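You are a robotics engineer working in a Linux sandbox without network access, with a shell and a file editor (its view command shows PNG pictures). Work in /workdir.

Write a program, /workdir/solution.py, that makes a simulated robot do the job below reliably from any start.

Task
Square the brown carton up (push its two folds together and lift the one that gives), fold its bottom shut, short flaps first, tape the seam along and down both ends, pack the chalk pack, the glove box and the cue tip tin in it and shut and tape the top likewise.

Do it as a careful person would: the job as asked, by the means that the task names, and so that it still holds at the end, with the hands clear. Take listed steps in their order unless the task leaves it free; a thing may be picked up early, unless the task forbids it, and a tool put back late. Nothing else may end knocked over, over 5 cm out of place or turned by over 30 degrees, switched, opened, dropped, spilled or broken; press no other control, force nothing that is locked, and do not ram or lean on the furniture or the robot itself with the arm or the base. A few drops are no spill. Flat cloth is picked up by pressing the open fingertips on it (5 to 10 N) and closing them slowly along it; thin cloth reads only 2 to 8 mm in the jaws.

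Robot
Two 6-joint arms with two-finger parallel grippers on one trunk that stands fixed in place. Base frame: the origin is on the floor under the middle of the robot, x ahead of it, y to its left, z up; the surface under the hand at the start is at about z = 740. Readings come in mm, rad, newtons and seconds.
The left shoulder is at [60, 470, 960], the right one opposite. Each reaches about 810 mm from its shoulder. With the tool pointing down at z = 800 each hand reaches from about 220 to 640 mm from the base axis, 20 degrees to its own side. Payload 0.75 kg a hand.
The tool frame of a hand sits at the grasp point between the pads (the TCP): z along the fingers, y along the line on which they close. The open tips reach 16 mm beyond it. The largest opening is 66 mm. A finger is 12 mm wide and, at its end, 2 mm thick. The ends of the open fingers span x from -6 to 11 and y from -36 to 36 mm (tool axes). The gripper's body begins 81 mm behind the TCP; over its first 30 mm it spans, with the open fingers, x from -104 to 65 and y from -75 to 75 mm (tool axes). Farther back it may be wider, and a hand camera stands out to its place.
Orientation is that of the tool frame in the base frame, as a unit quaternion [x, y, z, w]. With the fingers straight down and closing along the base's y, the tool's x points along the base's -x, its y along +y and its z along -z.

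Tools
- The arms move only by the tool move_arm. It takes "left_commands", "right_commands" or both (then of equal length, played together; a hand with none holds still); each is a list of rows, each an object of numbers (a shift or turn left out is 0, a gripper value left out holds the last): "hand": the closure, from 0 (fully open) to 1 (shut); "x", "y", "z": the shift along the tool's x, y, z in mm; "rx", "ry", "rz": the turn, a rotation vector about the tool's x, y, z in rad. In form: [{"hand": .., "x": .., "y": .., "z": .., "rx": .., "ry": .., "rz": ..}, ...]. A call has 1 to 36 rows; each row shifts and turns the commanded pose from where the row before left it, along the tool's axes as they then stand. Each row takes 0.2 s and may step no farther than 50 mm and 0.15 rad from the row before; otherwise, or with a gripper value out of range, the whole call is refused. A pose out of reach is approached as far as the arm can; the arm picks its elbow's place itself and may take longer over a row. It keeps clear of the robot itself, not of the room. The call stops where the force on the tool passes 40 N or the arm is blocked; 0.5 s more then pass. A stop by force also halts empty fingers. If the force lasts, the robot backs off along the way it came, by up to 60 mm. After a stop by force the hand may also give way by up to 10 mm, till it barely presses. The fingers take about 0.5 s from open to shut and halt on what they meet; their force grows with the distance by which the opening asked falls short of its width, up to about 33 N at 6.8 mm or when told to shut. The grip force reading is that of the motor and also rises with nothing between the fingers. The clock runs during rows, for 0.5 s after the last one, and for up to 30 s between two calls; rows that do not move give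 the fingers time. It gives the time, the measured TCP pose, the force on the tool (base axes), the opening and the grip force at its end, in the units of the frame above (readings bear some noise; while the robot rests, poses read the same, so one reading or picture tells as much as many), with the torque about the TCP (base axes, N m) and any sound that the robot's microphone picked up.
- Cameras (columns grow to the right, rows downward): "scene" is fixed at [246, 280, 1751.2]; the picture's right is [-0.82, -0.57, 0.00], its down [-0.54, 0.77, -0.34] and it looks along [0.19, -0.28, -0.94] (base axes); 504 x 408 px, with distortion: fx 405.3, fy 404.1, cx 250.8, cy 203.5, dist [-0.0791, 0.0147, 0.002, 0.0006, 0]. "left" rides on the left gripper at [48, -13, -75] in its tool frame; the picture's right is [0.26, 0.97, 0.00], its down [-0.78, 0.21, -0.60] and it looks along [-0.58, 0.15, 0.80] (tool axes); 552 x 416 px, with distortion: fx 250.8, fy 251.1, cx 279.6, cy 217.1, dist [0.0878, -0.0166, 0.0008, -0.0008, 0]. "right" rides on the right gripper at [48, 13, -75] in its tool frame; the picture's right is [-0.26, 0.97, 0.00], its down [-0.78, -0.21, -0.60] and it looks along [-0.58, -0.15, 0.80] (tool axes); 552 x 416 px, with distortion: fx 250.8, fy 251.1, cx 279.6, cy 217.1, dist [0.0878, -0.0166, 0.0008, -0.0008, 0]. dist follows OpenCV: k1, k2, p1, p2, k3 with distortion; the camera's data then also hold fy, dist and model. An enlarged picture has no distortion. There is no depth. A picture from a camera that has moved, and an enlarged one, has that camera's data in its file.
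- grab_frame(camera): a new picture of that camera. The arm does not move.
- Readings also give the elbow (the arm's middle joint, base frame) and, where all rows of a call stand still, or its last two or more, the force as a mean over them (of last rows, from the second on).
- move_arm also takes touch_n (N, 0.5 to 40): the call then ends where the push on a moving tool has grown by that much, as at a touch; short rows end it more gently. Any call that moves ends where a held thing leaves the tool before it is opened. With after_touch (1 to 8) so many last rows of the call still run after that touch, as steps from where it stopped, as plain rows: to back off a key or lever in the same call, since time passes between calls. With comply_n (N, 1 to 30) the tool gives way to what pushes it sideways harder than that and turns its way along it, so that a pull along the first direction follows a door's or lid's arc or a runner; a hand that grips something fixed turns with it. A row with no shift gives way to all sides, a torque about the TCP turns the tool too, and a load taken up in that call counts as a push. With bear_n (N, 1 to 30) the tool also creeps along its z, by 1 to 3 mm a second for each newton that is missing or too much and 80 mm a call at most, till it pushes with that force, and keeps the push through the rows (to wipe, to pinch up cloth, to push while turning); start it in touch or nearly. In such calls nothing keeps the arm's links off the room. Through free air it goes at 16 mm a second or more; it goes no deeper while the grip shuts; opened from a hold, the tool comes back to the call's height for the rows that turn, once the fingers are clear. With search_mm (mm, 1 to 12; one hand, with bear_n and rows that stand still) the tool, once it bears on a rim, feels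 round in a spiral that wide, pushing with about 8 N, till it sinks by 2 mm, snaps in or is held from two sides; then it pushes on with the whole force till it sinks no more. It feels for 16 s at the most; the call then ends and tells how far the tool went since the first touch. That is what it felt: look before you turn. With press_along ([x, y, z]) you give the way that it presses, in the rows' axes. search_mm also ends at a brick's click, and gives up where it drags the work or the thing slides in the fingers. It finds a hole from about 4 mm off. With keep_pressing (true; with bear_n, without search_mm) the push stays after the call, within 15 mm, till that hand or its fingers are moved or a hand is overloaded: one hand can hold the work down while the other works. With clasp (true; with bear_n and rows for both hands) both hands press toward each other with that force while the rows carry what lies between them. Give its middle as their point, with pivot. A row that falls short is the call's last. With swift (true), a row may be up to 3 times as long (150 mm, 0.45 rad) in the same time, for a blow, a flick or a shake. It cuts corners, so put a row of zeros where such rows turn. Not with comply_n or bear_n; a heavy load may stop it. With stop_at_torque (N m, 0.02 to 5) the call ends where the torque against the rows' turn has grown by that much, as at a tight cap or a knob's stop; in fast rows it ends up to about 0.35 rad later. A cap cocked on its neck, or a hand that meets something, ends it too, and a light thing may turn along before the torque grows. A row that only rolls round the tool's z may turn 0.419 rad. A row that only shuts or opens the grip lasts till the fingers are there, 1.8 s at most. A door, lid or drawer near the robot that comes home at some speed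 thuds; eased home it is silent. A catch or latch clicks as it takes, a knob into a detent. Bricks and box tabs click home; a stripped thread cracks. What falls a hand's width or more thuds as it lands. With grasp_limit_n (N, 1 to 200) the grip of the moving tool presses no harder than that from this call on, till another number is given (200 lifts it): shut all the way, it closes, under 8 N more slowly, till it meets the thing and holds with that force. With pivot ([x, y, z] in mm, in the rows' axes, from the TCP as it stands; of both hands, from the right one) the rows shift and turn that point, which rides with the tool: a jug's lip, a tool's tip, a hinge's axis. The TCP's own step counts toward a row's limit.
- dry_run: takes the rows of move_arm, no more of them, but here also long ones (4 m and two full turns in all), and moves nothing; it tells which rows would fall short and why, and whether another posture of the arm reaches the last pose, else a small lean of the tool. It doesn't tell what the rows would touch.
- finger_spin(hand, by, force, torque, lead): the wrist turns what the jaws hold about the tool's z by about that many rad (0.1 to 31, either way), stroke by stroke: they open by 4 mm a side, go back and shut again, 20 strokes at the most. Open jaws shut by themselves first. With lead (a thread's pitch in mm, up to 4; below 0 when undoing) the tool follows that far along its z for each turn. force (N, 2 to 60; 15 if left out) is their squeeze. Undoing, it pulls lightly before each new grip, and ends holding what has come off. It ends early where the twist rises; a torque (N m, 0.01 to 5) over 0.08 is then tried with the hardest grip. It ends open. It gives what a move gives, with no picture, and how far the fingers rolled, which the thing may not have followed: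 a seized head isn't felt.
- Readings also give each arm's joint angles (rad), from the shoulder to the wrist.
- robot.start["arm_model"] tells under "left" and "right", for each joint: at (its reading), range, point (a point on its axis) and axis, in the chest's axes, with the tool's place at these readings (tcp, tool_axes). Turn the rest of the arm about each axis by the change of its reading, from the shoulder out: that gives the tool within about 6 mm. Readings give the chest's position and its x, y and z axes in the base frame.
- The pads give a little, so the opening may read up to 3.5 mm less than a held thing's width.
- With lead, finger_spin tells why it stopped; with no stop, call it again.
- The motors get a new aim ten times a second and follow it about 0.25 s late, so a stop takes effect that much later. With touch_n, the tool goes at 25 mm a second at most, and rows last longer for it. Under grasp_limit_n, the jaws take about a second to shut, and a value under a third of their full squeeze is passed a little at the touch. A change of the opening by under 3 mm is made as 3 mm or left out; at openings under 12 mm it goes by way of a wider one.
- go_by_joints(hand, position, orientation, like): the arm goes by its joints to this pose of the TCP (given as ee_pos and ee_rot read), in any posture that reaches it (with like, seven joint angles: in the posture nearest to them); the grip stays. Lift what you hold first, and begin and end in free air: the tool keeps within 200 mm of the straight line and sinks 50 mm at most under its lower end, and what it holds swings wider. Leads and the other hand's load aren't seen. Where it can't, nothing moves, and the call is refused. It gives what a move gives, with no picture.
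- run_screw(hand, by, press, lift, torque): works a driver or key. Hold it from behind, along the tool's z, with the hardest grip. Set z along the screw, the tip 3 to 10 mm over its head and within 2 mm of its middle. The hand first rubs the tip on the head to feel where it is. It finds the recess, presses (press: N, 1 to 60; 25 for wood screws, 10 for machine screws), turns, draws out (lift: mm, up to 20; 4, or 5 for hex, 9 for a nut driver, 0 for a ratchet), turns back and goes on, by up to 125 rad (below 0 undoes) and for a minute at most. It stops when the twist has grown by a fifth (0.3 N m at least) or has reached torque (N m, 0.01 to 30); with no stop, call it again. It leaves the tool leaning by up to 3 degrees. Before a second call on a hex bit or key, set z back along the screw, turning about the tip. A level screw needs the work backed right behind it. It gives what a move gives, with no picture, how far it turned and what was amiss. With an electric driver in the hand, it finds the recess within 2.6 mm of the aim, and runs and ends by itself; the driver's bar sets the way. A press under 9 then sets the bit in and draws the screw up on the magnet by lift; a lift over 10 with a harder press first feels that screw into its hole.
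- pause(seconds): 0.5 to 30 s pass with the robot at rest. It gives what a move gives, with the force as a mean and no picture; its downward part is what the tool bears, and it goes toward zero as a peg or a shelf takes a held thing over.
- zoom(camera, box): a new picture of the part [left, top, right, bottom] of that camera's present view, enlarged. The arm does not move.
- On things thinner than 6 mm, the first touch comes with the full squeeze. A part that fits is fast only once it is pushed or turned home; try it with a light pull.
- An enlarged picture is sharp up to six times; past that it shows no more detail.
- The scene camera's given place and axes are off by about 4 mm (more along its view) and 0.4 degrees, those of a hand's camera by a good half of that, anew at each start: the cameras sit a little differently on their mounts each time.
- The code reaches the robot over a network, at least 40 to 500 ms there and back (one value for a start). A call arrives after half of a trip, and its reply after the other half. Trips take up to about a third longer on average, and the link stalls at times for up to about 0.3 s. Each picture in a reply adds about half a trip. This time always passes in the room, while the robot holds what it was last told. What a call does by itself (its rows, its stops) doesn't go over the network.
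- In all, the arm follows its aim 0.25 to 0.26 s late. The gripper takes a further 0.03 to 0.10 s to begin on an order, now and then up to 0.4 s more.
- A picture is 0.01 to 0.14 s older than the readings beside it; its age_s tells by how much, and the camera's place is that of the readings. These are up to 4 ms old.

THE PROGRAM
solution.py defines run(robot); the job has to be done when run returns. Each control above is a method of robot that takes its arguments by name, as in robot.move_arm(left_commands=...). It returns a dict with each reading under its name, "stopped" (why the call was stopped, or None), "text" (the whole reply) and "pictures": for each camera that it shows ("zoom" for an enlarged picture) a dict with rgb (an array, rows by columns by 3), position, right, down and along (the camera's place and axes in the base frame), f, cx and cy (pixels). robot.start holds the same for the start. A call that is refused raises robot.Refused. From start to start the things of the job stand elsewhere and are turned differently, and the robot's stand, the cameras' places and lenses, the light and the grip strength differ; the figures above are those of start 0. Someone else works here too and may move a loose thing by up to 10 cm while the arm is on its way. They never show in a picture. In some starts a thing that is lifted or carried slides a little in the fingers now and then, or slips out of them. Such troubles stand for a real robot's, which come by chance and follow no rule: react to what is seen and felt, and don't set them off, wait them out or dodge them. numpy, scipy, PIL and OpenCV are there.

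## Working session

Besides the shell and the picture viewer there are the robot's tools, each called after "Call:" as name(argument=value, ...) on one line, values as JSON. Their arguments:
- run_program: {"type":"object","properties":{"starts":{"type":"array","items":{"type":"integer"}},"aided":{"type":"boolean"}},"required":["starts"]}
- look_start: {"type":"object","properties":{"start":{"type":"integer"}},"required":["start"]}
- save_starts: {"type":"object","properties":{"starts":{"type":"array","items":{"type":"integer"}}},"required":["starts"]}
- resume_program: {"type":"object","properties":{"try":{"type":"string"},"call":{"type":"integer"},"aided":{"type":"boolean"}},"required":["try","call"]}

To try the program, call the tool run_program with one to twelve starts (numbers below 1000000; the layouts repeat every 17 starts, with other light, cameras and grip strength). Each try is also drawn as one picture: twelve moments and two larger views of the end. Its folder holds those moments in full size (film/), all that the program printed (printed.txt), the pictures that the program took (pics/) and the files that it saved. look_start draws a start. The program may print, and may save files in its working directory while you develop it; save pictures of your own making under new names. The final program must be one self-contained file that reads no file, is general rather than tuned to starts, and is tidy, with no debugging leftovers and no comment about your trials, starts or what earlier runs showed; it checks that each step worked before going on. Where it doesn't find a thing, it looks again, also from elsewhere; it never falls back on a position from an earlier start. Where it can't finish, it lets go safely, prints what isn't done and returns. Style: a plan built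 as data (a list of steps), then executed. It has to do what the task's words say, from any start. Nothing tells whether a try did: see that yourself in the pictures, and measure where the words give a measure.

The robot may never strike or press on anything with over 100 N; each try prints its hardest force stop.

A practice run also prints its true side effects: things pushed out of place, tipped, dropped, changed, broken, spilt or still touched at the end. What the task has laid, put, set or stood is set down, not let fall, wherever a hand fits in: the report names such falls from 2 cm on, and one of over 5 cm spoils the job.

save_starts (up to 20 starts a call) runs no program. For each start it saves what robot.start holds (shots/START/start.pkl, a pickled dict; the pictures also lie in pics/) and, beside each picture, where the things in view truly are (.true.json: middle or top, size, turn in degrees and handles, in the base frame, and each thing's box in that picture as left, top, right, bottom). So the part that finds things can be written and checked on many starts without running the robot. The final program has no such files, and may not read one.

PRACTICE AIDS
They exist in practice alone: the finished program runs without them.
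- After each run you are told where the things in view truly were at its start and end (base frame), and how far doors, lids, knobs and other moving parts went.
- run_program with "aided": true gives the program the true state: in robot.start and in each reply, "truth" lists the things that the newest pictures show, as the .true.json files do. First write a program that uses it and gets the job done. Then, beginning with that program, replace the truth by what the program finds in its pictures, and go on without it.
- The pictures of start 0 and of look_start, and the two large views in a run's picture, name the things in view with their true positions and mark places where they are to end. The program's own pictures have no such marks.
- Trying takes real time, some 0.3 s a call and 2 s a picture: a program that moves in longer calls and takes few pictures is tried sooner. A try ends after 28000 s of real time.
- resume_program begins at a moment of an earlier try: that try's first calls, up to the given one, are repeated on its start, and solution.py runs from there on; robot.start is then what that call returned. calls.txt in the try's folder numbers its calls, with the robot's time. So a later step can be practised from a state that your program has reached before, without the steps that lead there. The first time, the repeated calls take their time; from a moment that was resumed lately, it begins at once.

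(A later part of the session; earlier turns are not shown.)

Call:
run_program(starts=[179,189,190,191,192,193,194,195,196,197,198,199])

```text
start 179: the program ran to its end; ended at 941 s after 492 calls; force stops 0; side effects: none; picture: runs/130_start179/film.png
truly, at the start (base frame, mm): brown carton middle [419.0, -29.0, 742.0], turned -76.0 degrees; chalk pack middle [553.0, 288.0, 753.0], turned -11.0 degrees; brown carton inside top [376.0, -40.0, 818.0], turned -76.0 degrees; glove box middle [358.0, 341.0, 756.0], turned 113.0 degrees; cue tip tin middle [397.0, 142.0, 752.0], turned -5.0 degrees; brown carton left bottom flap middle [328.0, -16.0, 748.0], turned to 0.0 degrees (shut 90.0, open 0.0); brown carton front bottom flap middle [333.0, -51.0, 742.0], turned to 0.0 degrees (shut 90.0, open 0.0); brown carton left wall middle [410.0, 5.0, 748.0], turned to 2.0 degrees (shut 90.0, open 0.0); brown carton back bottom flap middle [370.0, -196.0, 751.0], turned to 0.0 degrees (shut 90.0, open 0.0); brown carton back wall middle [456.0, -174.0, 751.0], turned to 178.0 degrees (shut 90.0, open 0.0); brown carton left top flap middle [493.0, 26.0, 748.0], turned to 0.0 degrees (shut 90.0, open 0.0); brown carton front top flap middle [505.0, -7.0, 742.0], turned to 0.0 degrees (shut 90.0, open 0.0); brown carton back top flap middle [542.0, -152.0, 751.0], turned to 0.0 degrees (shut 90.0, open 0.0)
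truly, at the end (base frame, mm): brown carton middle [390.0, -192.0, 792.0], turned -174.0 degrees; brown carton front top flap middle [386.0, -154.0, 843.0], turned to 90.2 degrees (shut 90.0, open 0.0); brown carton right top flap middle [305.0, -122.0, 839.0], turned to 90.0 degrees (shut 90.0, open 0.0); brown carton back top flap middle [371.0, -78.0, 843.0], turned to 90.3 degrees (shut 90.0, open 0.0); brown carton left top flap middle [452.0, -110.0, 839.0], turned to 90.2 degrees (shut 90.0, open 0.0); brown carton right wall middle [267.0, -128.0, 792.0], turned to 87.5 degrees (shut 90.0, open 0.0); brown carton back wall middle [368.0, -40.0, 792.0], turned to 92.5 degrees (shut 90.0, open 0.0); brown carton left wall middle [490.0, -104.0, 792.0], turned to 87.5 degrees (shut 90.0, open 0.0)
truly, parts that move: brown carton left bottom flap turns from 90 (shut) to 0 (open) degrees: 0 at the start, 0 to 150.3 on the way, 89.7 at the end; brown carton front bottom flap turns from 90 (shut) to 0 (open) degrees: 0 at the start, -1.8 to 90.3 on the way, 90 at the end; brown carton left wall turns from 90 (shut) to 0 (open) degrees: 2 at the start, 2 to 135 on the way, 87.5 at the end; brown carton back bottom flap turns from 90 (shut) to 0 (open) degrees: 0 at the start, -1.3 to 90.3 on the way, 90 at the end; brown carton back wall turns from 90 (shut) to 0 (open) degrees: 178 at the start, 45 to 178 on the way, 92.5 at the end; brown carton left top flap turns from 90 (shut) to 0 (open) degrees: 0 at the start, 0 to 151.2 on the way, 90.2 at the end; brown carton front top flap turns from 90 (shut) to 0 (open) degrees: 0 at the start, -46.3 to 90.3 on the way, 90.2 at the end; brown carton back top flap turns from 90 (shut) to 0 (open) degrees: 0 at the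 start, -50.2 to 90.3 on the way, 90.3 at the end
The carton is packed and taped.

start 189: the program ran to its end; ended at 826 s after 474 calls; force stops 0; side effects: none; picture: runs/130_start189/film.png
truly, at the start (base frame, mm): brown carton middle [438.0, -87.0, 742.0], turned -85.0 degrees; chalk pack middle [570.0, 246.0, 753.0], turned 94.0 degrees; brown carton inside top [394.0, -91.0, 818.0], turned -85.0 degrees; glove box middle [458.0, 222.0, 756.0], turned 12.0 degrees; cue tip tin middle [424.0, 88.0, 752.0], turned 31.0 degrees; brown carton back bottom flap middle [363.0, -245.0, 751.0], turned to 0.0 degrees (shut 90.0, open 0.0); brown carton back wall middle [452.0, -237.0, 751.0], turned to 178.0 degrees (shut 90.0, open 0.0); brown carton front bottom flap middle [350.0, -95.0, 742.0], turned to 0.0 degrees (shut 90.0, open 0.0); brown carton left bottom flap middle [351.0, -60.0, 748.0], turned to 0.0 degrees (shut 90.0, open 0.0); brown carton left wall middle [435.0, -52.0, 748.0], turned to 2.0 degrees (shut 90.0, open 0.0); brown carton right bottom flap middle [370.0, -279.0, 744.0], turned to -0.0 degrees (shut 90.0, open 0.0); brown carton right wall middle [455.0, -272.0, 744.0], turned to 2.0 degrees (shut 90.0, open 0.0); brown carton back top flap middle [540.0, -229.0, 751.0], turned to 0.0 degrees (shut 90.0, open 0.0); brown carton front top flap middle [527.0, -79.0, 742.0], turned to 0.0 degrees (shut 90.0, open 0.0); brown carton left top flap middle [520.0, -45.0, 748.0], turned to 0.0 degrees (shut 90.0, open 0.0); brown carton right top flap middle [539.0, -264.0, 744.0], turned to -0.0 degrees (shut 90.0, open 0.0)
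truly, at the end (base frame, mm): brown carton middle [384.0, -191.0, 792.0], turned -174.0 degrees; brown carton front top flap middle [381.0, -153.0, 843.0], turned to 90.3 degrees (shut 90.0, open 0.0); brown carton right top flap middle [300.0, -121.0, 839.0], turned to 90.0 degrees (shut 90.0, open 0.0); brown carton back top flap middle [367.0, -77.0, 843.0], turned to 90.3 degrees (shut 90.0, open 0.0); brown carton left top flap middle [447.0, -109.0, 839.0], turned to 90.2 degrees (shut 90.0, open 0.0); brown carton right wall middle [262.0, -126.0, 792.0], turned to 87.4 degrees (shut 90.0, open 0.0); brown carton back wall middle [363.0, -39.0, 792.0], turned to 92.6 degrees (shut 90.0, open 0.0); brown carton front bottom flap middle [381.0, -153.0, 742.0], turned to 90.0 degrees (shut 90.0, open 0.0); brown carton left wall middle [485.0, -104.0, 792.0], turned to 87.4 degrees (shut 90.0, open 0.0)
truly, parts that move: brown carton back bottom flap turns from 90 (shut) to 0 (open) degrees: 0 at the start, -1.5 to 90.3 on the way, 90 at the end; brown carton back wall turns from 90 (shut) to 0 (open) degrees: 178 at the start, 45 to 178 on the way, 92.6 at the end; brown carton front bottom flap turns from 90 (shut) to 0 (open) degrees: 0 at the start, -1.8 to 90.3 on the way, 90 at the end; brown carton left bottom flap turns from 90 (shut) to 0 (open) degrees: 0 at the start, 0 to 150.2 on the way, 89.7 at the end; brown carton left wall turns from 90 (shut) to 0 (open) degrees: 2 at the start, 2 to 135 on the way, 87.4 at the end; brown carton right bottom flap turns from 90 (shut) to 0 (open) degrees: -0 at the start, -0 to 150.1 on the way, 89.7 at the end; brown carton right wall turns from 90 (shut) to 0 (open) degrees: 2 at the start, 2 to 135 on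 the way, 87.4 at the end; brown carton back top flap turns from 90 (shut) to 0 (open) degrees: 0 at the start, -49.9 to 90.3 on the way, 90.3 at the end
The carton is packed and taped.

start 190: the program ran to its end; ended at 828 s after 472 calls; force stops 0; side effects: none; picture: runs/130_start190/film.png
truly, at the start (base frame, mm): brown carton middle [405.0, -55.0, 742.0], turned -90.0 degrees; chalk pack middle [589.0, 180.0, 753.0], turned 60.0 degrees; brown carton inside top [360.0, -55.0, 818.0], turned -90.0 degrees; glove box middle [482.0, 286.0, 756.0], turned -53.0 degrees; cue tip tin middle [297.0, 103.0, 752.0], turned 47.0 degrees; brown carton left bottom flap middle [320.0, -20.0, 748.0], turned to 0.0 degrees (shut 90.0, open 0.0); brown carton front bottom flap middle [316.0, -55.0, 742.0], turned to 0.0 degrees (shut 90.0, open 0.0); brown carton back bottom flap middle [316.0, -205.0, 751.0], turned to 0.0 degrees (shut 90.0, open 0.0); brown carton left wall middle [405.0, -20.0, 748.0], turned to 2.0 degrees (shut 90.0, open 0.0); brown carton left top flap middle [490.0, -20.0, 748.0], turned to 0.0 degrees (shut 90.0, open 0.0); brown carton back wall middle [405.0, -205.0, 751.0], turned to 178.0 degrees (shut 90.0, open 0.0); brown carton front top flap middle [494.0, -55.0, 742.0], turned to 0.0 degrees (shut 90.0, open 0.0); brown carton back top flap middle [494.0, -205.0, 751.0], turned to 0.0 degrees (shut 90.0, open 0.0)
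truly, at the end (base frame, mm): brown carton middle [378.0, -45.0, 792.0], turned 5.0 degrees; brown carton back top flap middle [394.0, -159.0, 843.0], turned to 90.3 degrees (shut 90.0, open 0.0); brown carton left top flap middle [314.0, -126.0, 839.0], turned to 90.1 degrees (shut 90.0, open 0.0); brown carton front top flap middle [381.0, -83.0, 843.0], turned to 90.3 degrees (shut 90.0, open 0.0); brown carton back wall middle [397.0, -197.0, 792.0], turned to 92.6 degrees (shut 90.0, open 0.0); brown carton right top flap middle [461.0, -117.0, 839.0], turned to 90.1 degrees (shut 90.0, open 0.0); brown carton left wall middle [276.0, -131.0, 792.0], turned to 87.4 degrees (shut 90.0, open 0.0); brown carton right wall middle [499.0, -112.0, 792.0], turned to 87.4 degrees (shut 90.0, open 0.0)
truly, parts that move: brown carton left bottom flap turns from 90 (shut) to 0 (open) degrees: 0 at the start, 0 to 150.4 on the way, 89.7 at the end; brown carton front bottom flap turns from 90 (shut) to 0 (open) degrees: 0 at the start, -1.8 to 90.3 on the way, 90 at the end; brown carton back bottom flap turns from 90 (shut) to 0 (open) degrees: 0 at the start, -0.5 to 90.3 on the way, 90 at the end; brown carton left wall turns from 90 (shut) to 0 (open) degrees: 2 at the start, 2 to 135 on the way, 87.4 at the end; brown carton left top flap turns from 90 (shut) to 0 (open) degrees: 0 at the start, 0 to 150.7 on the way, 90.1 at the end; brown carton back wall turns from 90 (shut) to 0 (open) degrees: 178 at the start, 45 to 178 on the way, 92.6 at the end; brown carton front top flap turns from 90 (shut) to 0 (open) degrees: 0 at the start, -48.3 to 90.3 on the way, 90.3 at the end; brown carton back top flap turns from 90 (shut) to 0 (open) degrees: 0 at the start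, -45.7 to 90.3 on the way, 90.3 at the end
The carton is packed and taped.

start 191: the program ran to its end; ended at 807 s after 470 calls; force stops 0; side effects: none; picture: runs/130_start191/film.png
truly, at the start (base frame, mm): brown carton middle [424.0, -56.0, 742.0], turned -114.0 degrees; chalk pack middle [512.0, 155.0, 753.0], turned -159.0 degrees; brown carton inside top [383.0, -38.0, 818.0], turned -114.0 degrees; glove box middle [352.0, 291.0, 756.0], turned -149.0 degrees; cue tip tin middle [283.0, 110.0, 752.0], turned -2.0 degrees; brown carton back bottom flap middle [283.0, -158.0, 751.0], turned to 0.0 degrees (shut 90.0, open 0.0); brown carton back wall middle [364.0, -193.0, 751.0], turned to 178.0 degrees (shut 90.0, open 0.0); brown carton front bottom flap middle [343.0, -20.0, 742.0], turned to 0.0 degrees (shut 90.0, open 0.0); brown carton left bottom flap middle [361.0, 10.0, 748.0], turned to 0.0 degrees (shut 90.0, open 0.0); brown carton back top flap middle [446.0, -229.0, 751.0], turned to 0.0 degrees (shut 90.0, open 0.0); brown carton left wall middle [438.0, -24.0, 748.0], turned to 2.0 degrees (shut 90.0, open 0.0); brown carton front top flap middle [506.0, -91.0, 742.0], turned to 0.0 degrees (shut 90.0, open 0.0); brown carton left top flap middle [516.0, -58.0, 748.0], turned to 0.0 degrees (shut 90.0, open 0.0); leaflet middle [731.0, -142.0, 873.0], turned -88.0 degrees; red tape gun middle [483.0, -450.0, 769.0], turned 1.0 degrees
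truly, at the end (base frame, mm): brown carton middle [367.0, -37.0, 792.0], turned 7.0 degrees; brown carton back top flap middle [387.0, -151.0, 843.0], turned to 90.2 degrees (shut 90.0, open 0.0); brown carton left top flap middle [306.0, -120.0, 839.0], turned to 90.0 degrees (shut 90.0, open 0.0); brown carton front top flap middle [372.0, -75.0, 843.0], turned to 90.3 degrees (shut 90.0, open 0.0); brown carton back wall middle [391.0, -189.0, 792.0], turned to 92.5 degrees (shut 90.0, open 0.0); brown carton right top flap middle [453.0, -106.0, 839.0], turned to 90.2 degrees (shut 90.0, open 0.0); brown carton left wall middle [268.0, -126.0, 792.0], turned to 87.5 degrees (shut 90.0, open 0.0); brown carton right wall middle [490.0, -100.0, 792.0], turned to 87.5 degrees (shut 90.0, open 0.0)
truly, parts that move: brown carton back bottom flap turns from 90 (shut) to 0 (open) degrees: 0 at the start, 0 to 90.3 on the way, 90 at the end; brown carton back wall turns from 90 (shut) to 0 (open) degrees: 178 at the start, 45 to 178 on the way, 92.5 at the end; brown carton front bottom flap turns from 90 (shut) to 0 (open) degrees: 0 at the start, -1.8 to 90.3 on the way, 90 at the end; brown carton left bottom flap turns from 90 (shut) to 0 (open) degrees: 0 at the start, 0 to 150.2 on the way, 89.7 at the end; brown carton back top flap turns from 90 (shut) to 0 (open) degrees: 0 at the start, -51.1 to 90.3 on the way, 90.2 at the end; brown carton left wall turns from 90 (shut) to 0 (open) degrees: 2 at the start, 2 to 135 on the way, 87.5 at the end; brown carton front top flap turns from 90 (shut) to 0 (open) degrees: 0 at the start, -47.3 to 90.3 on the way, 90.3 at the end; brown carton left top flap turns from 90 (shut) to 0 (open) degrees: 0 at the start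, 0 to 151 on the way, 90 at the end
The carton is packed and taped.

start 192: the program ran to its end; ended at 993 s after 486 calls; force stops 0; side effects: none; picture: runs/130_start192/film.png
truly, at the start (base frame, mm): brown carton middle [424.0, -86.0, 742.0], turned -88.0 degrees; chalk pack middle [672.0, 221.0, 753.0], turned -28.0 degrees; brown carton inside top [380.0, -88.0, 818.0], turned -88.0 degrees; glove box middle [469.0, 90.0, 756.0], turned 34.0 degrees; cue tip tin middle [347.0, 236.0, 752.0], turned -24.0 degrees; brown carton front bottom flap middle [335.0, -90.0, 742.0], turned to 0.0 degrees (shut 90.0, open 0.0); brown carton left bottom flap middle [338.0, -55.0, 748.0], turned to 0.0 degrees (shut 90.0, open 0.0); brown carton back bottom flap middle [342.0, -240.0, 751.0], turned to 0.0 degrees (shut 90.0, open 0.0); brown carton left wall middle [423.0, -51.0, 748.0], turned to 2.0 degrees (shut 90.0, open 0.0); brown carton back wall middle [431.0, -236.0, 751.0], turned to 178.0 degrees (shut 90.0, open 0.0); brown carton right bottom flap middle [347.0, -275.0, 744.0], turned to -0.0 degrees (shut 90.0, open 0.0); brown carton right wall middle [432.0, -271.0, 744.0], turned to 2.0 degrees (shut 90.0, open 0.0); brown carton front top flap middle [513.0, -83.0, 742.0], turned to 0.0 degrees (shut 90.0, open 0.0); brown carton left top flap middle [508.0, -48.0, 748.0], turned to 0.0 degrees (shut 90.0, open 0.0); brown carton back top flap middle [519.0, -232.0, 751.0], turned to 0.0 degrees (shut 90.0, open 0.0); brown carton right top flap middle [517.0, -268.0, 744.0], turned to -0.0 degrees (shut 90.0, open 0.0)
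truly, at the end (base frame, mm): brown carton middle [367.0, -35.0, 792.0], turned 5.0 degrees; brown carton back top flap middle [384.0, -150.0, 843.0], turned to 90.2 degrees (shut 90.0, open 0.0); brown carton left top flap middle [304.0, -116.0, 839.0], turned to 90.0 degrees (shut 90.0, open 0.0); brown carton front top flap middle [371.0, -73.0, 843.0], turned to 90.3 degrees (shut 90.0, open 0.0); brown carton back wall middle [387.0, -188.0, 792.0], turned to 92.6 degrees (shut 90.0, open 0.0); brown carton right top flap middle [451.0, -107.0, 839.0], turned to 90.2 degrees (shut 90.0, open 0.0); brown carton left wall middle [266.0, -121.0, 792.0], turned to 87.4 degrees (shut 90.0, open 0.0); brown carton back bottom flap middle [384.0, -150.0, 742.0], turned to 90.0 degrees (shut 90.0, open 0.0); brown carton right wall middle [489.0, -102.0, 792.0], turned to 87.4 degrees (shut 90.0, open 0.0)
truly, parts that move: brown carton front bottom flap turns from 90 (shut) to 0 (open) degrees: 0 at the start, -1.8 to 90.3 on the way, 90 at the end; brown carton left bottom flap turns from 90 (shut) to 0 (open) degrees: 0 at the start, 0 to 149.7 on the way, 89.7 at the end; brown carton back bottom flap turns from 90 (shut) to 0 (open) degrees: 0 at the start, 0 to 90.3 on the way, 90 at the end; brown carton left wall turns from 90 (shut) to 0 (open) degrees: 2 at the start, 2 to 135 on the way, 87.4 at the end; brown carton back wall turns from 90 (shut) to 0 (open) degrees: 178 at the start, 45 to 178 on the way, 92.6 at the end; brown carton right bottom flap turns from 90 (shut) to 0 (open) degrees: -0 at the start, -0 to 149.8 on the way, 89.7 at the end; brown carton right wall turns from 90 (shut) to 0 (open) degrees: 2 at the start, 2 to 135 on the way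, 87.4 at the end; brown carton front top flap turns from 90 (shut) to 0 (open) degrees: 0 at the start, -49.6 to 90.3 on the way, 90.3 at the end
The carton is packed and taped.

start 193: the program ran to its end; ended at 1036 s after 487 calls; force stops 0; side effects: none; picture: runs/130_start193/film.png
truly, at the start (base frame, mm): brown carton middle [455.0, -55.0, 742.0], turned -90.0 degrees; chalk pack middle [668.0, 146.0, 753.0], turned 9.0 degrees; brown carton inside top [410.0, -55.0, 818.0], turned -90.0 degrees; glove box middle [440.0, 253.0, 756.0], turned 138.0 degrees; cue tip tin middle [547.0, 111.0, 752.0], turned -84.0 degrees; brown carton front bottom flap middle [366.0, -55.0, 742.0], turned to 0.0 degrees (shut 90.0, open 0.0); brown carton left bottom flap middle [370.0, -20.0, 748.0], turned to 0.0 degrees (shut 90.0, open 0.0); brown carton back bottom flap middle [366.0, -205.0, 751.0], turned to 0.0 degrees (shut 90.0, open 0.0); brown carton right bottom flap middle [370.0, -240.0, 744.0], turned to -0.0 degrees (shut 90.0, open 0.0); brown carton left wall middle [455.0, -20.0, 748.0], turned to 2.0 degrees (shut 90.0, open 0.0); brown carton back wall middle [455.0, -205.0, 751.0], turned to 178.0 degrees (shut 90.0, open 0.0); brown carton right wall middle [455.0, -240.0, 744.0], turned to 2.0 degrees (shut 90.0, open 0.0); brown carton left top flap middle [540.0, -20.0, 748.0], turned to 0.0 degrees (shut 90.0, open 0.0); brown carton front top flap middle [544.0, -55.0, 742.0], turned to 0.0 degrees (shut 90.0, open 0.0); brown carton back top flap middle [544.0, -205.0, 751.0], turned to 0.0 degrees (shut 90.0, open 0.0); brown carton right top flap middle [540.0, -240.0, 744.0], turned to -0.0 degrees (shut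 90.0, open 0.0)
truly, at the end (base frame, mm): brown carton middle [376.0, -35.0, 792.0], turned 6.0 degrees; brown carton back top flap middle [393.0, -149.0, 843.0], turned to 90.3 degrees (shut 90.0, open 0.0); brown carton left top flap middle [313.0, -118.0, 839.0], turned to 90.0 degrees (shut 90.0, open 0.0); brown carton front top flap middle [380.0, -73.0, 843.0], turned to 90.3 degrees (shut 90.0, open 0.0); brown carton back wall middle [397.0, -187.0, 792.0], turned to 91.7 degrees (shut 90.0, open 0.0); brown carton right top flap middle [460.0, -104.0, 839.0], turned to 90.1 degrees (shut 90.0, open 0.0); brown carton left wall middle [275.0, -123.0, 792.0], turned to 88.3 degrees (shut 90.0, open 0.0); brown carton back bottom flap middle [393.0, -149.0, 742.0], turned to 90.0 degrees (shut 90.0, open 0.0); brown carton right wall middle [498.0, -99.0, 792.0], turned to 88.3 degrees (shut 90.0, open 0.0)
truly, parts that move: brown carton front bottom flap turns from 90 (shut) to 0 (open) degrees: 0 at the start, -1.8 to 90.3 on the way, 90 at the end; brown carton left bottom flap turns from 90 (shut) to 0 (open) degrees: 0 at the start, 0 to 149.8 on the way, 89.7 at the end; brown carton back bottom flap turns from 90 (shut) to 0 (open) degrees: 0 at the start, 0 to 90.3 on the way, 90 at the end; brown carton right bottom flap turns from 90 (shut) to 0 (open) degrees: -0 at the start, -0 to 149.8 on the way, 89.7 at the end; brown carton left wall turns from 90 (shut) to 0 (open) degrees: 2 at the start, 2 to 135 on the way, 88.3 at the end; brown carton back wall turns from 90 (shut) to 0 (open) degrees: 178 at the start, 45 to 178 on the way, 91.7 at the end; brown carton right wall turns from 90 (shut) to 0 (open) degrees: 2 at the start, 2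 to 135 on the way, 88.3 at the end; brown carton left top flap turns from 90 (shut) to 0 (open) degrees: 0 at the start, 0 to 150.6 on the way, 90 at the end
The carton is packed and taped.

start 194: the program ran to its end; ended at 1099 s after 481 calls; force stops 0; side effects: none; picture: runs/130_start194/film.png
truly, at the start (base frame, mm): brown carton middle [344.0, -6.0, 742.0], turned -88.0 degrees; chalk pack middle [432.0, 296.0, 753.0], turned -161.0 degrees; brown carton inside top [300.0, -8.0, 818.0], turned -88.0 degrees; glove box middle [658.0, 180.0, 756.0], turned 106.0 degrees; cue tip tin middle [549.0, -10.0, 752.0], turned -177.0 degrees; brown carton back wall middle [350.0, -156.0, 751.0], turned to 178.0 degrees (shut 90.0, open 0.0); brown carton back bottom flap middle [261.0, -159.0, 751.0], turned to 0.0 degrees (shut 90.0, open 0.0); brown carton back top flap middle [439.0, -152.0, 751.0], turned to 0.0 degrees (shut 90.0, open 0.0); brown carton front bottom flap middle [256.0, -9.0, 742.0], turned to 0.0 degrees (shut 90.0, open 0.0); brown carton left wall middle [343.0, 29.0, 748.0], turned to 2.0 degrees (shut 90.0, open 0.0); brown carton front top flap middle [433.0, -3.0, 742.0], turned to 0.0 degrees (shut 90.0, open 0.0); brown carton left bottom flap middle [258.0, 26.0, 748.0], turned to 0.0 degrees (shut 90.0, open 0.0); brown carton left top flap middle [428.0, 32.0, 748.0], turned to 0.0 degrees (shut 90.0, open 0.0); red tape gun middle [437.0, -422.0, 769.0], turned 0.0 degrees
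truly, at the end (base frame, mm): brown carton middle [393.0, -187.0, 792.0], turned -174.0 degrees; brown carton front top flap middle [388.0, -149.0, 843.0], turned to 90.3 degrees (shut 90.0, open 0.0); brown carton right top flap middle [307.0, -118.0, 839.0], turned to 90.1 degrees (shut 90.0, open 0.0); brown carton back top flap middle [373.0, -73.0, 843.0], turned to 90.3 degrees (shut 90.0, open 0.0); brown carton left top flap middle [454.0, -104.0, 839.0], turned to 90.1 degrees (shut 90.0, open 0.0); brown carton right wall middle [270.0, -123.0, 792.0], turned to 87.4 degrees (shut 90.0, open 0.0); brown carton back wall middle [369.0, -35.0, 792.0], turned to 92.6 degrees (shut 90.0, open 0.0); brown carton left wall middle [492.0, -99.0, 792.0], turned to 87.4 degrees (shut 90.0, open 0.0)
truly, parts that move: brown carton back wall turns from 90 (shut) to 0 (open) degrees: 178 at the start, 45 to 178 on the way, 92.6 at the end; brown carton back bottom flap turns from 90 (shut) to 0 (open) degrees: 0 at the start, 0 to 90.3 on the way, 90 at the end; brown carton back top flap turns from 90 (shut) to 0 (open) degrees: 0 at the start, -52.4 to 90.3 on the way, 90.3 at the end; brown carton front bottom flap turns from 90 (shut) to 0 (open) degrees: 0 at the start, -1.6 to 90.3 on the way, 90 at the end; brown carton left wall turns from 90 (shut) to 0 (open) degrees: 2 at the start, 2 to 135 on the way, 87.4 at the end; brown carton front top flap turns from 90 (shut) to 0 (open) degrees: 0 at the start, -50.2 to 90.3 on the way, 90.3 at the end; brown carton left bottom flap turns from 90 (shut) to 0 (open) degrees: 0 at the start, 0 to 149.5 on the way, 89.7 at the end; brown carton left top flap turns from 90 (shut) to 0 (open) degrees: 0 at the start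, 0 to 150.6 on the way, 90.1 at the end
The carton is packed and taped.

start 195: the program ran to its end; ended at 1043 s after 506 calls; force stops 0; side effects: none; picture: runs/130_start195/film.png
truly, at the start (base frame, mm): brown carton middle [455.0, -55.0, 742.0], turned -90.0 degrees; chalk pack middle [616.0, 193.0, 753.0], turned -109.0 degrees; brown carton inside top [410.0, -55.0, 818.0], turned -90.0 degrees; glove box middle [497.0, 154.0, 756.0], turned -129.0 degrees; cue tip tin middle [409.0, 254.0, 752.0], turned 49.0 degrees; brown carton left bottom flap middle [370.0, -20.0, 748.0], turned to 0.0 degrees (shut 90.0, open 0.0); brown carton front bottom flap middle [366.0, -55.0, 742.0], turned to 0.0 degrees (shut 90.0, open 0.0); brown carton back bottom flap middle [366.0, -205.0, 751.0], turned to 0.0 degrees (shut 90.0, open 0.0); brown carton left wall middle [455.0, -20.0, 748.0], turned to 2.0 degrees (shut 90.0, open 0.0); brown carton right bottom flap middle [370.0, -240.0, 744.0], turned to -0.0 degrees (shut 90.0, open 0.0); brown carton back wall middle [455.0, -205.0, 751.0], turned to 178.0 degrees (shut 90.0, open 0.0); brown carton left top flap middle [540.0, -20.0, 748.0], turned to 0.0 degrees (shut 90.0, open 0.0); brown carton right wall middle [455.0, -240.0, 744.0], turned to 2.0 degrees (shut 90.0, open 0.0); brown carton front top flap middle [544.0, -55.0, 742.0], turned to 0.0 degrees (shut 90.0, open 0.0); brown carton back top flap middle [544.0, -205.0, 751.0], turned to 0.0 degrees (shut 90.0, open 0.0); brown carton right top flap middle [540.0, -240.0, 744.0], turned to -0.0 degrees (shut 90.0, open 0.0)
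truly, at the end (base frame, mm): brown carton middle [359.0, -42.0, 792.0], turned 5.0 degrees; brown carton back top flap middle [374.0, -156.0, 843.0], turned to 90.2 degrees (shut 90.0, open 0.0); brown carton left top flap middle [294.0, -122.0, 839.0], turned to 90.0 degrees (shut 90.0, open 0.0); brown carton front top flap middle [362.0, -80.0, 843.0], turned to 90.3 degrees (shut 90.0, open 0.0); brown carton right top flap middle [441.0, -114.0, 839.0], turned to 90.1 degrees (shut 90.0, open 0.0); brown carton back wall middle [377.0, -194.0, 792.0], turned to 92.6 degrees (shut 90.0, open 0.0); brown carton left wall middle [256.0, -127.0, 792.0], turned to 87.4 degrees (shut 90.0, open 0.0); brown carton right wall middle [479.0, -109.0, 792.0], turned to 87.4 degrees (shut 90.0, open 0.0); brown carton back bottom flap middle [374.0, -156.0, 742.0], turned to 90.0 degrees (shut 90.0, open 0.0)
truly, parts that move: brown carton left bottom flap turns from 90 (shut) to 0 (open) degrees: 0 at the start, 0 to 149.9 on the way, 89.7 at the end; brown carton front bottom flap turns from 90 (shut) to 0 (open) degrees: 0 at the start, -1.9 to 90.3 on the way, 90 at the end; brown carton back bottom flap turns from 90 (shut) to 0 (open) degrees: 0 at the start, -0.4 to 90.4 on the way, 90 at the end; brown carton left wall turns from 90 (shut) to 0 (open) degrees: 2 at the start, 2 to 135 on the way, 87.4 at the end; brown carton right bottom flap turns from 90 (shut) to 0 (open) degrees: -0 at the start, -0 to 149.9 on the way, 89.7 at the end; brown carton back wall turns from 90 (shut) to 0 (open) degrees: 178 at the start, 45 to 178 on the way, 92.6 at the end; brown carton left top flap turns from 90 (shut) to 0 (open) degrees: 0 at the start, 0 to 150.9 on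 the way, 90 at the end; brown carton right wall turns from 90 (shut) to 0 (open) degrees: 2 at the start, 2 to 135 on the way, 87.4 at the end
The carton is packed and taped.

start 196: the program ran to its end; ended at 1380 s after 708 calls; force stops 0; side effects: none; picture: runs/130_start196/film.png
truly, at the start (base frame, mm): brown carton middle [419.0, -29.0, 742.0], turned -76.0 degrees; chalk pack middle [553.0, 288.0, 753.0], turned -11.0 degrees; brown carton inside top [376.0, -40.0, 818.0], turned -76.0 degrees; glove box middle [358.0, 341.0, 756.0], turned 113.0 degrees; cue tip tin middle [397.0, 142.0, 752.0], turned -5.0 degrees; brown carton left bottom flap middle [328.0, -16.0, 748.0], turned to 0.0 degrees (shut 90.0, open 0.0); brown carton front bottom flap middle [333.0, -51.0, 742.0], turned to 0.0 degrees (shut 90.0, open 0.0); brown carton left wall middle [410.0, 5.0, 748.0], turned to 2.0 degrees (shut 90.0, open 0.0); brown carton back bottom flap middle [370.0, -196.0, 751.0], turned to 0.0 degrees (shut 90.0, open 0.0); brown carton back wall middle [456.0, -174.0, 751.0], turned to 178.0 degrees (shut 90.0, open 0.0); brown carton left top flap middle [493.0, 26.0, 748.0], turned to 0.0 degrees (shut 90.0, open 0.0); brown carton front top flap middle [505.0, -7.0, 742.0], turned to 0.0 degrees (shut 90.0, open 0.0); brown carton right bottom flap middle [382.0, -229.0, 744.0], turned to -0.0 degrees (shut 90.0, open 0.0); brown carton back top flap middle [542.0, -152.0, 751.0], turned to 0.0 degrees (shut 90.0, open 0.0); red tape gun middle [505.0, -352.0, 769.0], turned -4.0 degrees
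truly, at the end (base frame, mm): brown carton middle [370.0, -43.0, 792.0], turned 6.0 degrees; cue tip tin middle [330.0, -91.0, 759.0], turned 179.0 degrees; brown carton back top flap middle [388.0, -157.0, 843.0], turned to 90.2 degrees (shut 90.0, open 0.0); brown carton left top flap middle [307.0, -125.0, 839.0], turned to 90.0 degrees (shut 90.0, open 0.0); brown carton front top flap middle [374.0, -81.0, 843.0], turned to 90.3 degrees (shut 90.0, open 0.0); brown carton back wall middle [392.0, -195.0, 792.0], turned to 92.6 degrees (shut 90.0, open 0.0); brown carton right top flap middle [454.0, -113.0, 839.0], turned to 90.0 degrees (shut 90.0, open 0.0); brown carton left wall middle [270.0, -131.0, 792.0], turned to 87.4 degrees (shut 90.0, open 0.0); brown carton back bottom flap middle [388.0, -157.0, 742.0], turned to 90.0 degrees (shut 90.0, open 0.0); brown carton right wall middle [492.0, -108.0, 792.0], turned to 87.4 degrees (shut 90.0, open 0.0)
truly, parts that move: brown carton left bottom flap turns from 90 (shut) to 0 (open) degrees: 0 at the start, 0 to 150.1 on the way, 89.7 at the end; brown carton front bottom flap turns from 90 (shut) to 0 (open) degrees: 0 at the start, -1.6 to 90.3 on the way, 90 at the end; brown carton left wall turns from 90 (shut) to 0 (open) degrees: 2 at the start, 2 to 135 on the way, 87.4 at the end; brown carton back bottom flap turns from 90 (shut) to 0 (open) degrees: 0 at the start, 0 to 90.3 on the way, 90 at the end; brown carton back wall turns from 90 (shut) to 0 (open) degrees: 178 at the start, 45 to 178 on the way, 92.6 at the end; brown carton left top flap turns from 90 (shut) to 0 (open) degrees: 0 at the start, 0 to 148.9 on the way, 90 at the end; brown carton front top flap turns from 90 (shut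) to 0 (open) degrees: 0 at the start, -45.4 to 90.3 on the way, 90.3 at the end; brown carton right bottom flap turns from 90 (shut) to 0 (open) degrees: -0 at the start, -0 to 150.5 on the way, 89.7 at the end
Setback while trying to learn how the arms and cameras are misread: the carton was moved during the survey
Setback while trying to check the top's tape: the tape gun has slid in the fingers
The carton is packed and taped.

start 197: the program ran to its end; ended at 422 s after 276 calls; force stops 0; side effects: none; picture: runs/130_start197/film.png
truly, at the start (base frame, mm): brown carton middle [330.0, -53.0, 742.0], turned -79.0 degrees; chalk pack middle [542.0, 228.0, 753.0], turned -133.0 degrees; brown carton inside top [287.0, -62.0, 818.0], turned -79.0 degrees; glove box middle [420.0, 133.0, 756.0], turned 118.0 degrees; cue tip tin middle [294.0, 215.0, 752.0], turned -159.0 degrees; brown carton left wall middle [323.0, -19.0, 748.0], turned to 2.0 degrees (shut 90.0, open 0.0); brown carton left top flap middle [407.0, -2.0, 748.0], turned to 0.0 degrees (shut 90.0, open 0.0); brown carton front top flap middle [417.0, -35.0, 742.0], turned to 0.0 degrees (shut 90.0, open 0.0); brown carton left bottom flap middle [240.0, -35.0, 748.0], turned to 0.0 degrees (shut 90.0, open 0.0); brown carton front bottom flap middle [243.0, -70.0, 742.0], turned to 0.0 degrees (shut 90.0, open 0.0); brown carton back wall middle [360.0, -200.0, 751.0], turned to 178.0 degrees (shut 90.0, open 0.0); brown carton back top flap middle [447.0, -182.0, 751.0], turned to 0.0 degrees (shut 90.0, open 0.0); brown carton back bottom flap middle [273.0, -217.0, 751.0], turned to 0.0 degrees (shut 90.0, open 0.0); brown carton right wall middle [367.0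, -235.0, 744.0], turned to 2.0 degrees (shut 90.0, open 0.0); brown carton right top flap middle [450.0, -218.0, 744.0], turned to -0.0 degrees (shut 90.0, open 0.0); brown carton right bottom flap middle [284.0, -251.0, 744.0], turned to -0.0 degrees (shut 90.0, open 0.0)
truly, at the end (base frame, mm): brown carton middle [330.0, -53.0, 742.0], turned -79.0 degrees; chalk pack middle [542.0, 228.0, 753.0], turned -133.0 degrees; brown carton inside top [287.0, -62.0, 818.0], turned -79.0 degrees; glove box middle [420.0, 133.0, 756.0], turned 118.0 degrees; cue tip tin middle [294.0, 215.0, 752.0], turned -159.0 degrees; brown carton back bottom flap middle [273.0, -217.0, 751.0], turned to 0.0 degrees (shut 90.0, open 0.0); brown carton right bottom flap middle [284.0, -251.0, 744.0], turned to -0.0 degrees (shut 90.0, open 0.0); brown carton back wall middle [360.0, -200.0, 751.0], turned to 178.0 degrees (shut 90.0, open 0.0); brown carton right wall middle [367.0, -235.0, 744.0], turned to 2.0 degrees (shut 90.0, open 0.0); brown carton back top flap middle [447.0, -182.0, 751.0], turned to 0.0 degrees (shut 90.0, open 0.0); brown carton right top flap middle [450.0, -218.0, 744.0], turned to -0.0 degrees (shut 90.0, open 0.0); brown carton left wall middle [323.0, -19.0, 748.0], turned to 2.0 degrees (shut 90.0, open 0.0)
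truly, parts that move: brown carton left wall turns from 90 (shut) to 0 (open) degrees: 2 at the start, 2 to 2 on the way, 2 at the end; brown carton left top flap turns from 90 (shut) to 0 (open) degrees: 0 at the start, 0 to 0 on the way, 0 at the end; brown carton front top flap turns from 90 (shut) to 0 (open) degrees: 0 at the start, 0 to 0 on the way, 0 at the end; brown carton left bottom flap turns from 90 (shut) to 0 (open) degrees: 0 at the start, 0 to 0 on the way, 0 at the end; brown carton front bottom flap turns from 90 (shut) to 0 (open) degrees: 0 at the start, 0 to 0 on the way, 0 at the end; brown carton back wall turns from 90 (shut) to 0 (open) degrees: 178 at the start, 178 to 178 on the way, 178 at the end; brown carton back top flap turns from 90 (shut) to 0 (open) degrees: 0 at the start, 0 to 0 on the way, 0 at the end; brown carton back bottom flap turns from 90 (shut) to 0 (open) degrees: 0 at the start, 0 to 0 on the way, 0 at the end
Setback while trying to learn how the arms and cameras are misread: the flat carton is not to be seen
Setback while trying to learn how the arms and cameras are misread: the carton was moved during the survey
Setback while trying to learn how the arms and cameras are misread: the carton was moved during the survey
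Setback while trying to learn how the arms and cameras are misread: the flat carton is not to be seen
Not done: learn how the arms and cameras are misread; clear the work area; square the carton up; stand it bottom up; fold the bottom's short flaps; fold the bottom's long flaps; tape the bottom; lay the tape gun down; check the bottom's tape; stand it on its bottom; spread the top's long flaps; pack the chalk pack; pack the glove box; pack the cue tip tin; fold the top's short flaps; fold the top's long flaps; tape the top; lay the tape gun down; check the top's tape

start 198: the program ran to its end; ended at 861 s after 491 calls; force stops 0; side effects: none; picture: runs/130_start198/film.png
truly, at the start (base frame, mm): brown carton middle [427.0, -50.0, 742.0], turned -80.0 degrees; chalk pack middle [603.0, 145.0, 753.0], turned 176.0 degrees; brown carton inside top [383.0, -57.0, 818.0], turned -80.0 degrees; glove box middle [424.0, 163.0, 756.0], turned -155.0 degrees; cue tip tin middle [281.0, 214.0, 752.0], turned 167.0 degrees; brown carton back bottom flap middle [364.0, -212.0, 751.0], turned to 0.0 degrees (shut 90.0, open 0.0); brown carton front bottom flap middle [339.0, -64.0, 742.0], turned to 0.0 degrees (shut 90.0, open 0.0); brown carton left bottom flap middle [337.0, -29.0, 748.0], turned to 0.0 degrees (shut 90.0, open 0.0); brown carton right bottom flap middle [374.0, -246.0, 744.0], turned to -0.0 degrees (shut 90.0, open 0.0); brown carton back wall middle [452.0, -198.0, 751.0], turned to 178.0 degrees (shut 90.0, open 0.0); brown carton left wall middle [421.0, -15.0, 748.0], turned to 2.0 degrees (shut 90.0, open 0.0); brown carton right wall middle [458.0, -232.0, 744.0], turned to 2.0 degrees (shut 90.0, open 0.0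); brown carton back top flap middle [539.0, -183.0, 751.0], turned to 0.0 degrees (shut 90.0, open 0.0); brown carton front top flap middle [515.0, -35.0, 742.0], turned to 0.0 degrees (shut 90.0, open 0.0); brown carton left top flap middle [505.0, -1.0, 748.0], turned to 0.0 degrees (shut 90.0, open 0.0); brown carton right top flap middle [541.0, -218.0, 744.0], turned to -0.0 degrees (shut 90.0, open 0.0)
truly, at the end (base frame, mm): brown carton middle [361.0, -36.0, 792.0], turned 6.0 degrees; brown carton back top flap middle [379.0, -150.0, 843.0], turned to 90.3 degrees (shut 90.0, open 0.0); brown carton left top flap middle [298.0, -118.0, 839.0], turned to 90.3 degrees (shut 90.0, open 0.0); brown carton front top flap middle [365.0, -74.0, 843.0], turned to 90.3 degrees (shut 90.0, open 0.0); brown carton back wall middle [382.0, -188.0, 792.0], turned to 92.5 degrees (shut 90.0, open 0.0); brown carton right top flap middle [445.0, -106.0, 839.0], turned to 90.1 degrees (shut 90.0, open 0.0); brown carton left wall middle [260.0, -123.0, 792.0], turned to 87.5 degrees (shut 90.0, open 0.0); brown carton back bottom flap middle [379.0, -150.0, 742.0], turned to 90.0 degrees (shut 90.0, open 0.0); brown carton right wall middle [483.0, -101.0, 792.0], turned to 87.5 degrees (shut 90.0, open 0.0)
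truly, parts that move: brown carton back bottom flap turns from 90 (shut) to 0 (open) degrees: 0 at the start, 0 to 90.3 on the way, 90 at the end; brown carton front bottom flap turns from 90 (shut) to 0 (open) degrees: 0 at the start, -1.6 to 90.3 on the way, 90 at the end; brown carton left bottom flap turns from 90 (shut) to 0 (open) degrees: 0 at the start, 0 to 150 on the way, 89.7 at the end; brown carton right bottom flap turns from 90 (shut) to 0 (open) degrees: -0 at the start, -0 to 150.3 on the way, 89.7 at the end; brown carton back wall turns from 90 (shut) to 0 (open) degrees: 178 at the start, 45 to 178 on the way, 92.5 at the end; brown carton left wall turns from 90 (shut) to 0 (open) degrees: 2 at the start, 2 to 135 on the way, 87.5 at the end; brown carton right wall turns from 90 (shut) to 0 (open) degrees: 2 at the start, 2 to 135 on the way, 87.5 at the end; brown carton back top flap turns from 90 (shut) to 0 (open) degrees: 0 at the start, -46.8 to 90.4 on the way, 90.3 at the end
The carton is packed and taped.

start 199: the program ran to its end; ended at 1025 s after 475 calls; force stops 0; side effects: none; picture: runs/130_start199/film.png
truly, at the start (base frame, mm): brown carton middle [465.0, -129.0, 742.0], turned -101.0 degrees; chalk pack middle [553.0, 269.0, 753.0], turned -41.0 degrees; brown carton inside top [422.0, -120.0, 818.0], turned -101.0 degrees; glove box middle [413.0, 80.0, 756.0], turned -8.0 degrees; cue tip tin middle [390.0, 192.0, 752.0], turned -8.0 degrees; brown carton left bottom flap middle [389.0, -78.0, 748.0], turned to 0.0 degrees (shut 90.0, open 0.0); brown carton front bottom flap middle [378.0, -112.0, 742.0], turned to 0.0 degrees (shut 90.0, open 0.0); brown carton back bottom flap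 middle [348.0, -259.0, 751.0], turned to 0.0 degrees (shut 90.0, open 0.0); brown carton left wall middle [472.0, -95.0, 748.0], turned to 2.0 degrees (shut 90.0, open 0.0); brown carton back wall middle [436.0, -276.0, 751.0], turned to 178.0 degrees (shut 90.0, open 0.0); brown carton left top flap middle [555.0, -112.0, 748.0], turned to 0.0 degrees (shut 90.0, open 0.0); brown carton front top flap middle [552.0, -147.0, 742.0], turned to 0.0 degrees (shut 90.0, open 0.0); brown carton back top flap middle [523.0, -294.0, 751.0], turned to 0.0 degrees (shut 90.0, open 0.0)
truly, at the end (base frame, mm): brown carton middle [366.0, -39.0, 792.0], turned 6.0 degrees; brown carton back top flap middle [384.0, -153.0, 843.0], turned to 90.3 degrees (shut 90.0, open 0.0); brown carton left top flap middle [303.0, -121.0, 839.0], turned to 90.3 degrees (shut 90.0, open 0.0); brown carton front top flap middle [369.0, -77.0, 843.0], turned to 90.3 degrees (shut 90.0, open 0.0); brown carton back wall middle [387.0, -191.0, 792.0], turned to 92.5 degrees (shut 90.0, open 0.0); brown carton right top flap middle [450.0, -109.0, 839.0], turned to 90.1 degrees (shut 90.0, open 0.0); brown carton left wall middle [265.0, -127.0, 792.0], turned to 87.5 degrees (shut 90.0, open 0.0); brown carton right wall middle [488.0, -104.0, 792.0], turned to 87.5 degrees (shut 90.0, open 0.0)
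truly, parts that move: brown carton left bottom flap turns from 90 (shut) to 0 (open) degrees: 0 at the start, 0 to 149.9 on the way, 89.7 at the end; brown carton front bottom flap turns from 90 (shut) to 0 (open) degrees: 0 at the start, -1.7 to 90.3 on the way, 90 at the end; brown carton back bottom flap turns from 90 (shut) to 0 (open) degrees: 0 at the start, 0 to 90.3 on the way, 90 at the end; brown carton left wall turns from 90 (shut) to 0 (open) degrees: 2 at the start, 2 to 135 on the way, 87.5 at the end; brown carton back wall turns from 90 (shut) to 0 (open) degrees: 178 at the start, 45 to 178 on the way, 92.5 at the end; brown carton left top flap turns from 90 (shut) to 0 (open) degrees: 0 at the start, 0 to 150.9 on the way, 90.3 at the end; brown carton front top flap turns from 90 (shut) to 0 (open) degrees: 0 at the start, -46.2 to 90.3 on the way, 90.3 at the end; brown carton back top flap turns from 90 (shut) to 0 (open) degrees: 0 at the start, -45.2 to 90.3 on the way, 90.3 at the end
Setback while trying to tape the bottom: a move was stopped: stopped in row 5 (right hand): the held thing left the tool; the commanded pose is now the measured one
The carton is packed and taped.
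```

```bash
cd /workdir && cp solution.py final_v4.py && cat src/p4_steps.py && P=runs/130_start197/pics && ls $P | grep png | head -50 | tr '\n' ' ' && python3 tools/mos.py /tmp/m0.png 4 $P/000_scene.png $(ls $P/*_zoom.png | head -1) $(ls $P/*_left.png | sed -n '3p;6p;9p') $(ls $P/*_right.png | sed -n '3p;6p;9p') && python3 -c "
import cv2;i=cv2.imread('/tmp/m0.png');cv2.imwrite('/tmp/m.png',cv2.resize(i,None,fx=.7,fy=.7,interpolation=cv2.INTER_AREA))"
```

```text
# ---------------------------------------------------------------- calibration

def survey_postures(job, hand, count, random):
    """Varied, safe postures from which a hand's camera sees the flat carton, in a short order."""
    arm, target, found = job.arms[hand], job.carton_middle(), []
    for _ in range(20000):
        rise = random.uniform(38, 90)
        line = heading(random.uniform(0, 360)) * cos(rise) + Z * sin(rise)
        aim = camera_aim(hand, target + line * random.uniform(260, 400), target, random.uniform(0, 360))
        q = arm.joints_for(aim)
        points = job.hand_points(hand, q)
        if arm.margin(q) > 9 and q[2] < 2.7 and abs(q[3]) < 2.3 and (points[:, 1] * SIDE[hand]).min() > -160 \
                and min(*rooms_left(points, TABLE + 60), elbow_room(hand, q)) > 30:
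            found.append((q, aim))
            if len(found) == count:
                break
    q = arm.q
    while found:
        found.sort(key=lambda option: np.abs((option[0] - q) * [2, 2, 2, 1, 1, 0.6]).max())
        q, aim = found.pop(0)
        yield aim


def calibrate(job):
    """Looks at the flat carton from many sides to learn how far joints and cameras are misread."""
    random = np.random.default_rng(len(job.greys["left"]))
    aside = {hand: gaze(hand, np.array([260.0, 520 * s, 1120]), np.array([400, 380 * s, TABLE])) for hand, s in SIDE.items()}
    job.travel(**aside)
    job.view("scene")

    def overview():
        views = [job.view("scene")] + job.views(job.carton_middle(), 300, ())
        found = find_carton(views, job.carton)
        if not found:
            job.look_out()
            found = job.glance_at_carton()
            job.travel(**aside)
        if not found:
            raise Setback("the flat carton is not to be seen")
        return views[-1], found

    scene, job.carton = overview()
    shape = job.carton.shape()
    seen = [(scene, refine([scene], lambda x: job.carton.given(x).shape(), CARD, job.carton.numbers(),
                           (10, 10, 5) + (0.01,) * 5).matches[0])]
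    for hand in SIDE:
        own = []
        for aim in survey_postures(job, hand, 18, random):
            with suppress(Setback):
                job.travel(**{hand: aim})
                view = job.view(hand)
                match = edges_of(view, shape)
                own += [(view, match)] if match else []
        job.travel(**{hand: aside[hand]})
        if len(own) < 9:
            raise Setback(f"the {hand} camera saw too little of the carton")
        seen += own
    if norm(overview()[1].pose - job.carton.pose) > 3:
        raise Setback("the carton was moved during the survey")
    pose, trims, residual = fit_trims(*zip(*seen), job.carton)
    if residual > 0.7:
        raise Setback("the views of the carton disagree")
    job.carton.pose, job.trims = pose, trims
    for hand, arm in job.arms.items():
        arm.trim(np.radians(trims[hand][6:]))
000_left.png 000_right.png 000_scene.png 005_scene.png 006_scene.png 007_zoom.png 009_zoom.png 010_left.png 011_right.png 015_scene.png 016_scene.png 017_zoom.png 019_zoom.png 020_left.png 021_right.png 025_left.png 028_left.png 030_left.png 032_left.png 035_left.png 037_left.png 040_left.png 042_left.png 044_left.png 047_left.png 049_left.png 051_left.png 054_left.png 056_left.png 059_left.png 061_left.png 064_left.png 068_left.png 072_right.png 075_right.png 077_right.png 079_right.png 082_right.png 084_right.png 087_right.png 089_right.png 092_right.png 094_right.png 096_right.png 099_right.png 101_right.png 104_right.png 107_right.png 109_right.png 111_right.png 
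```

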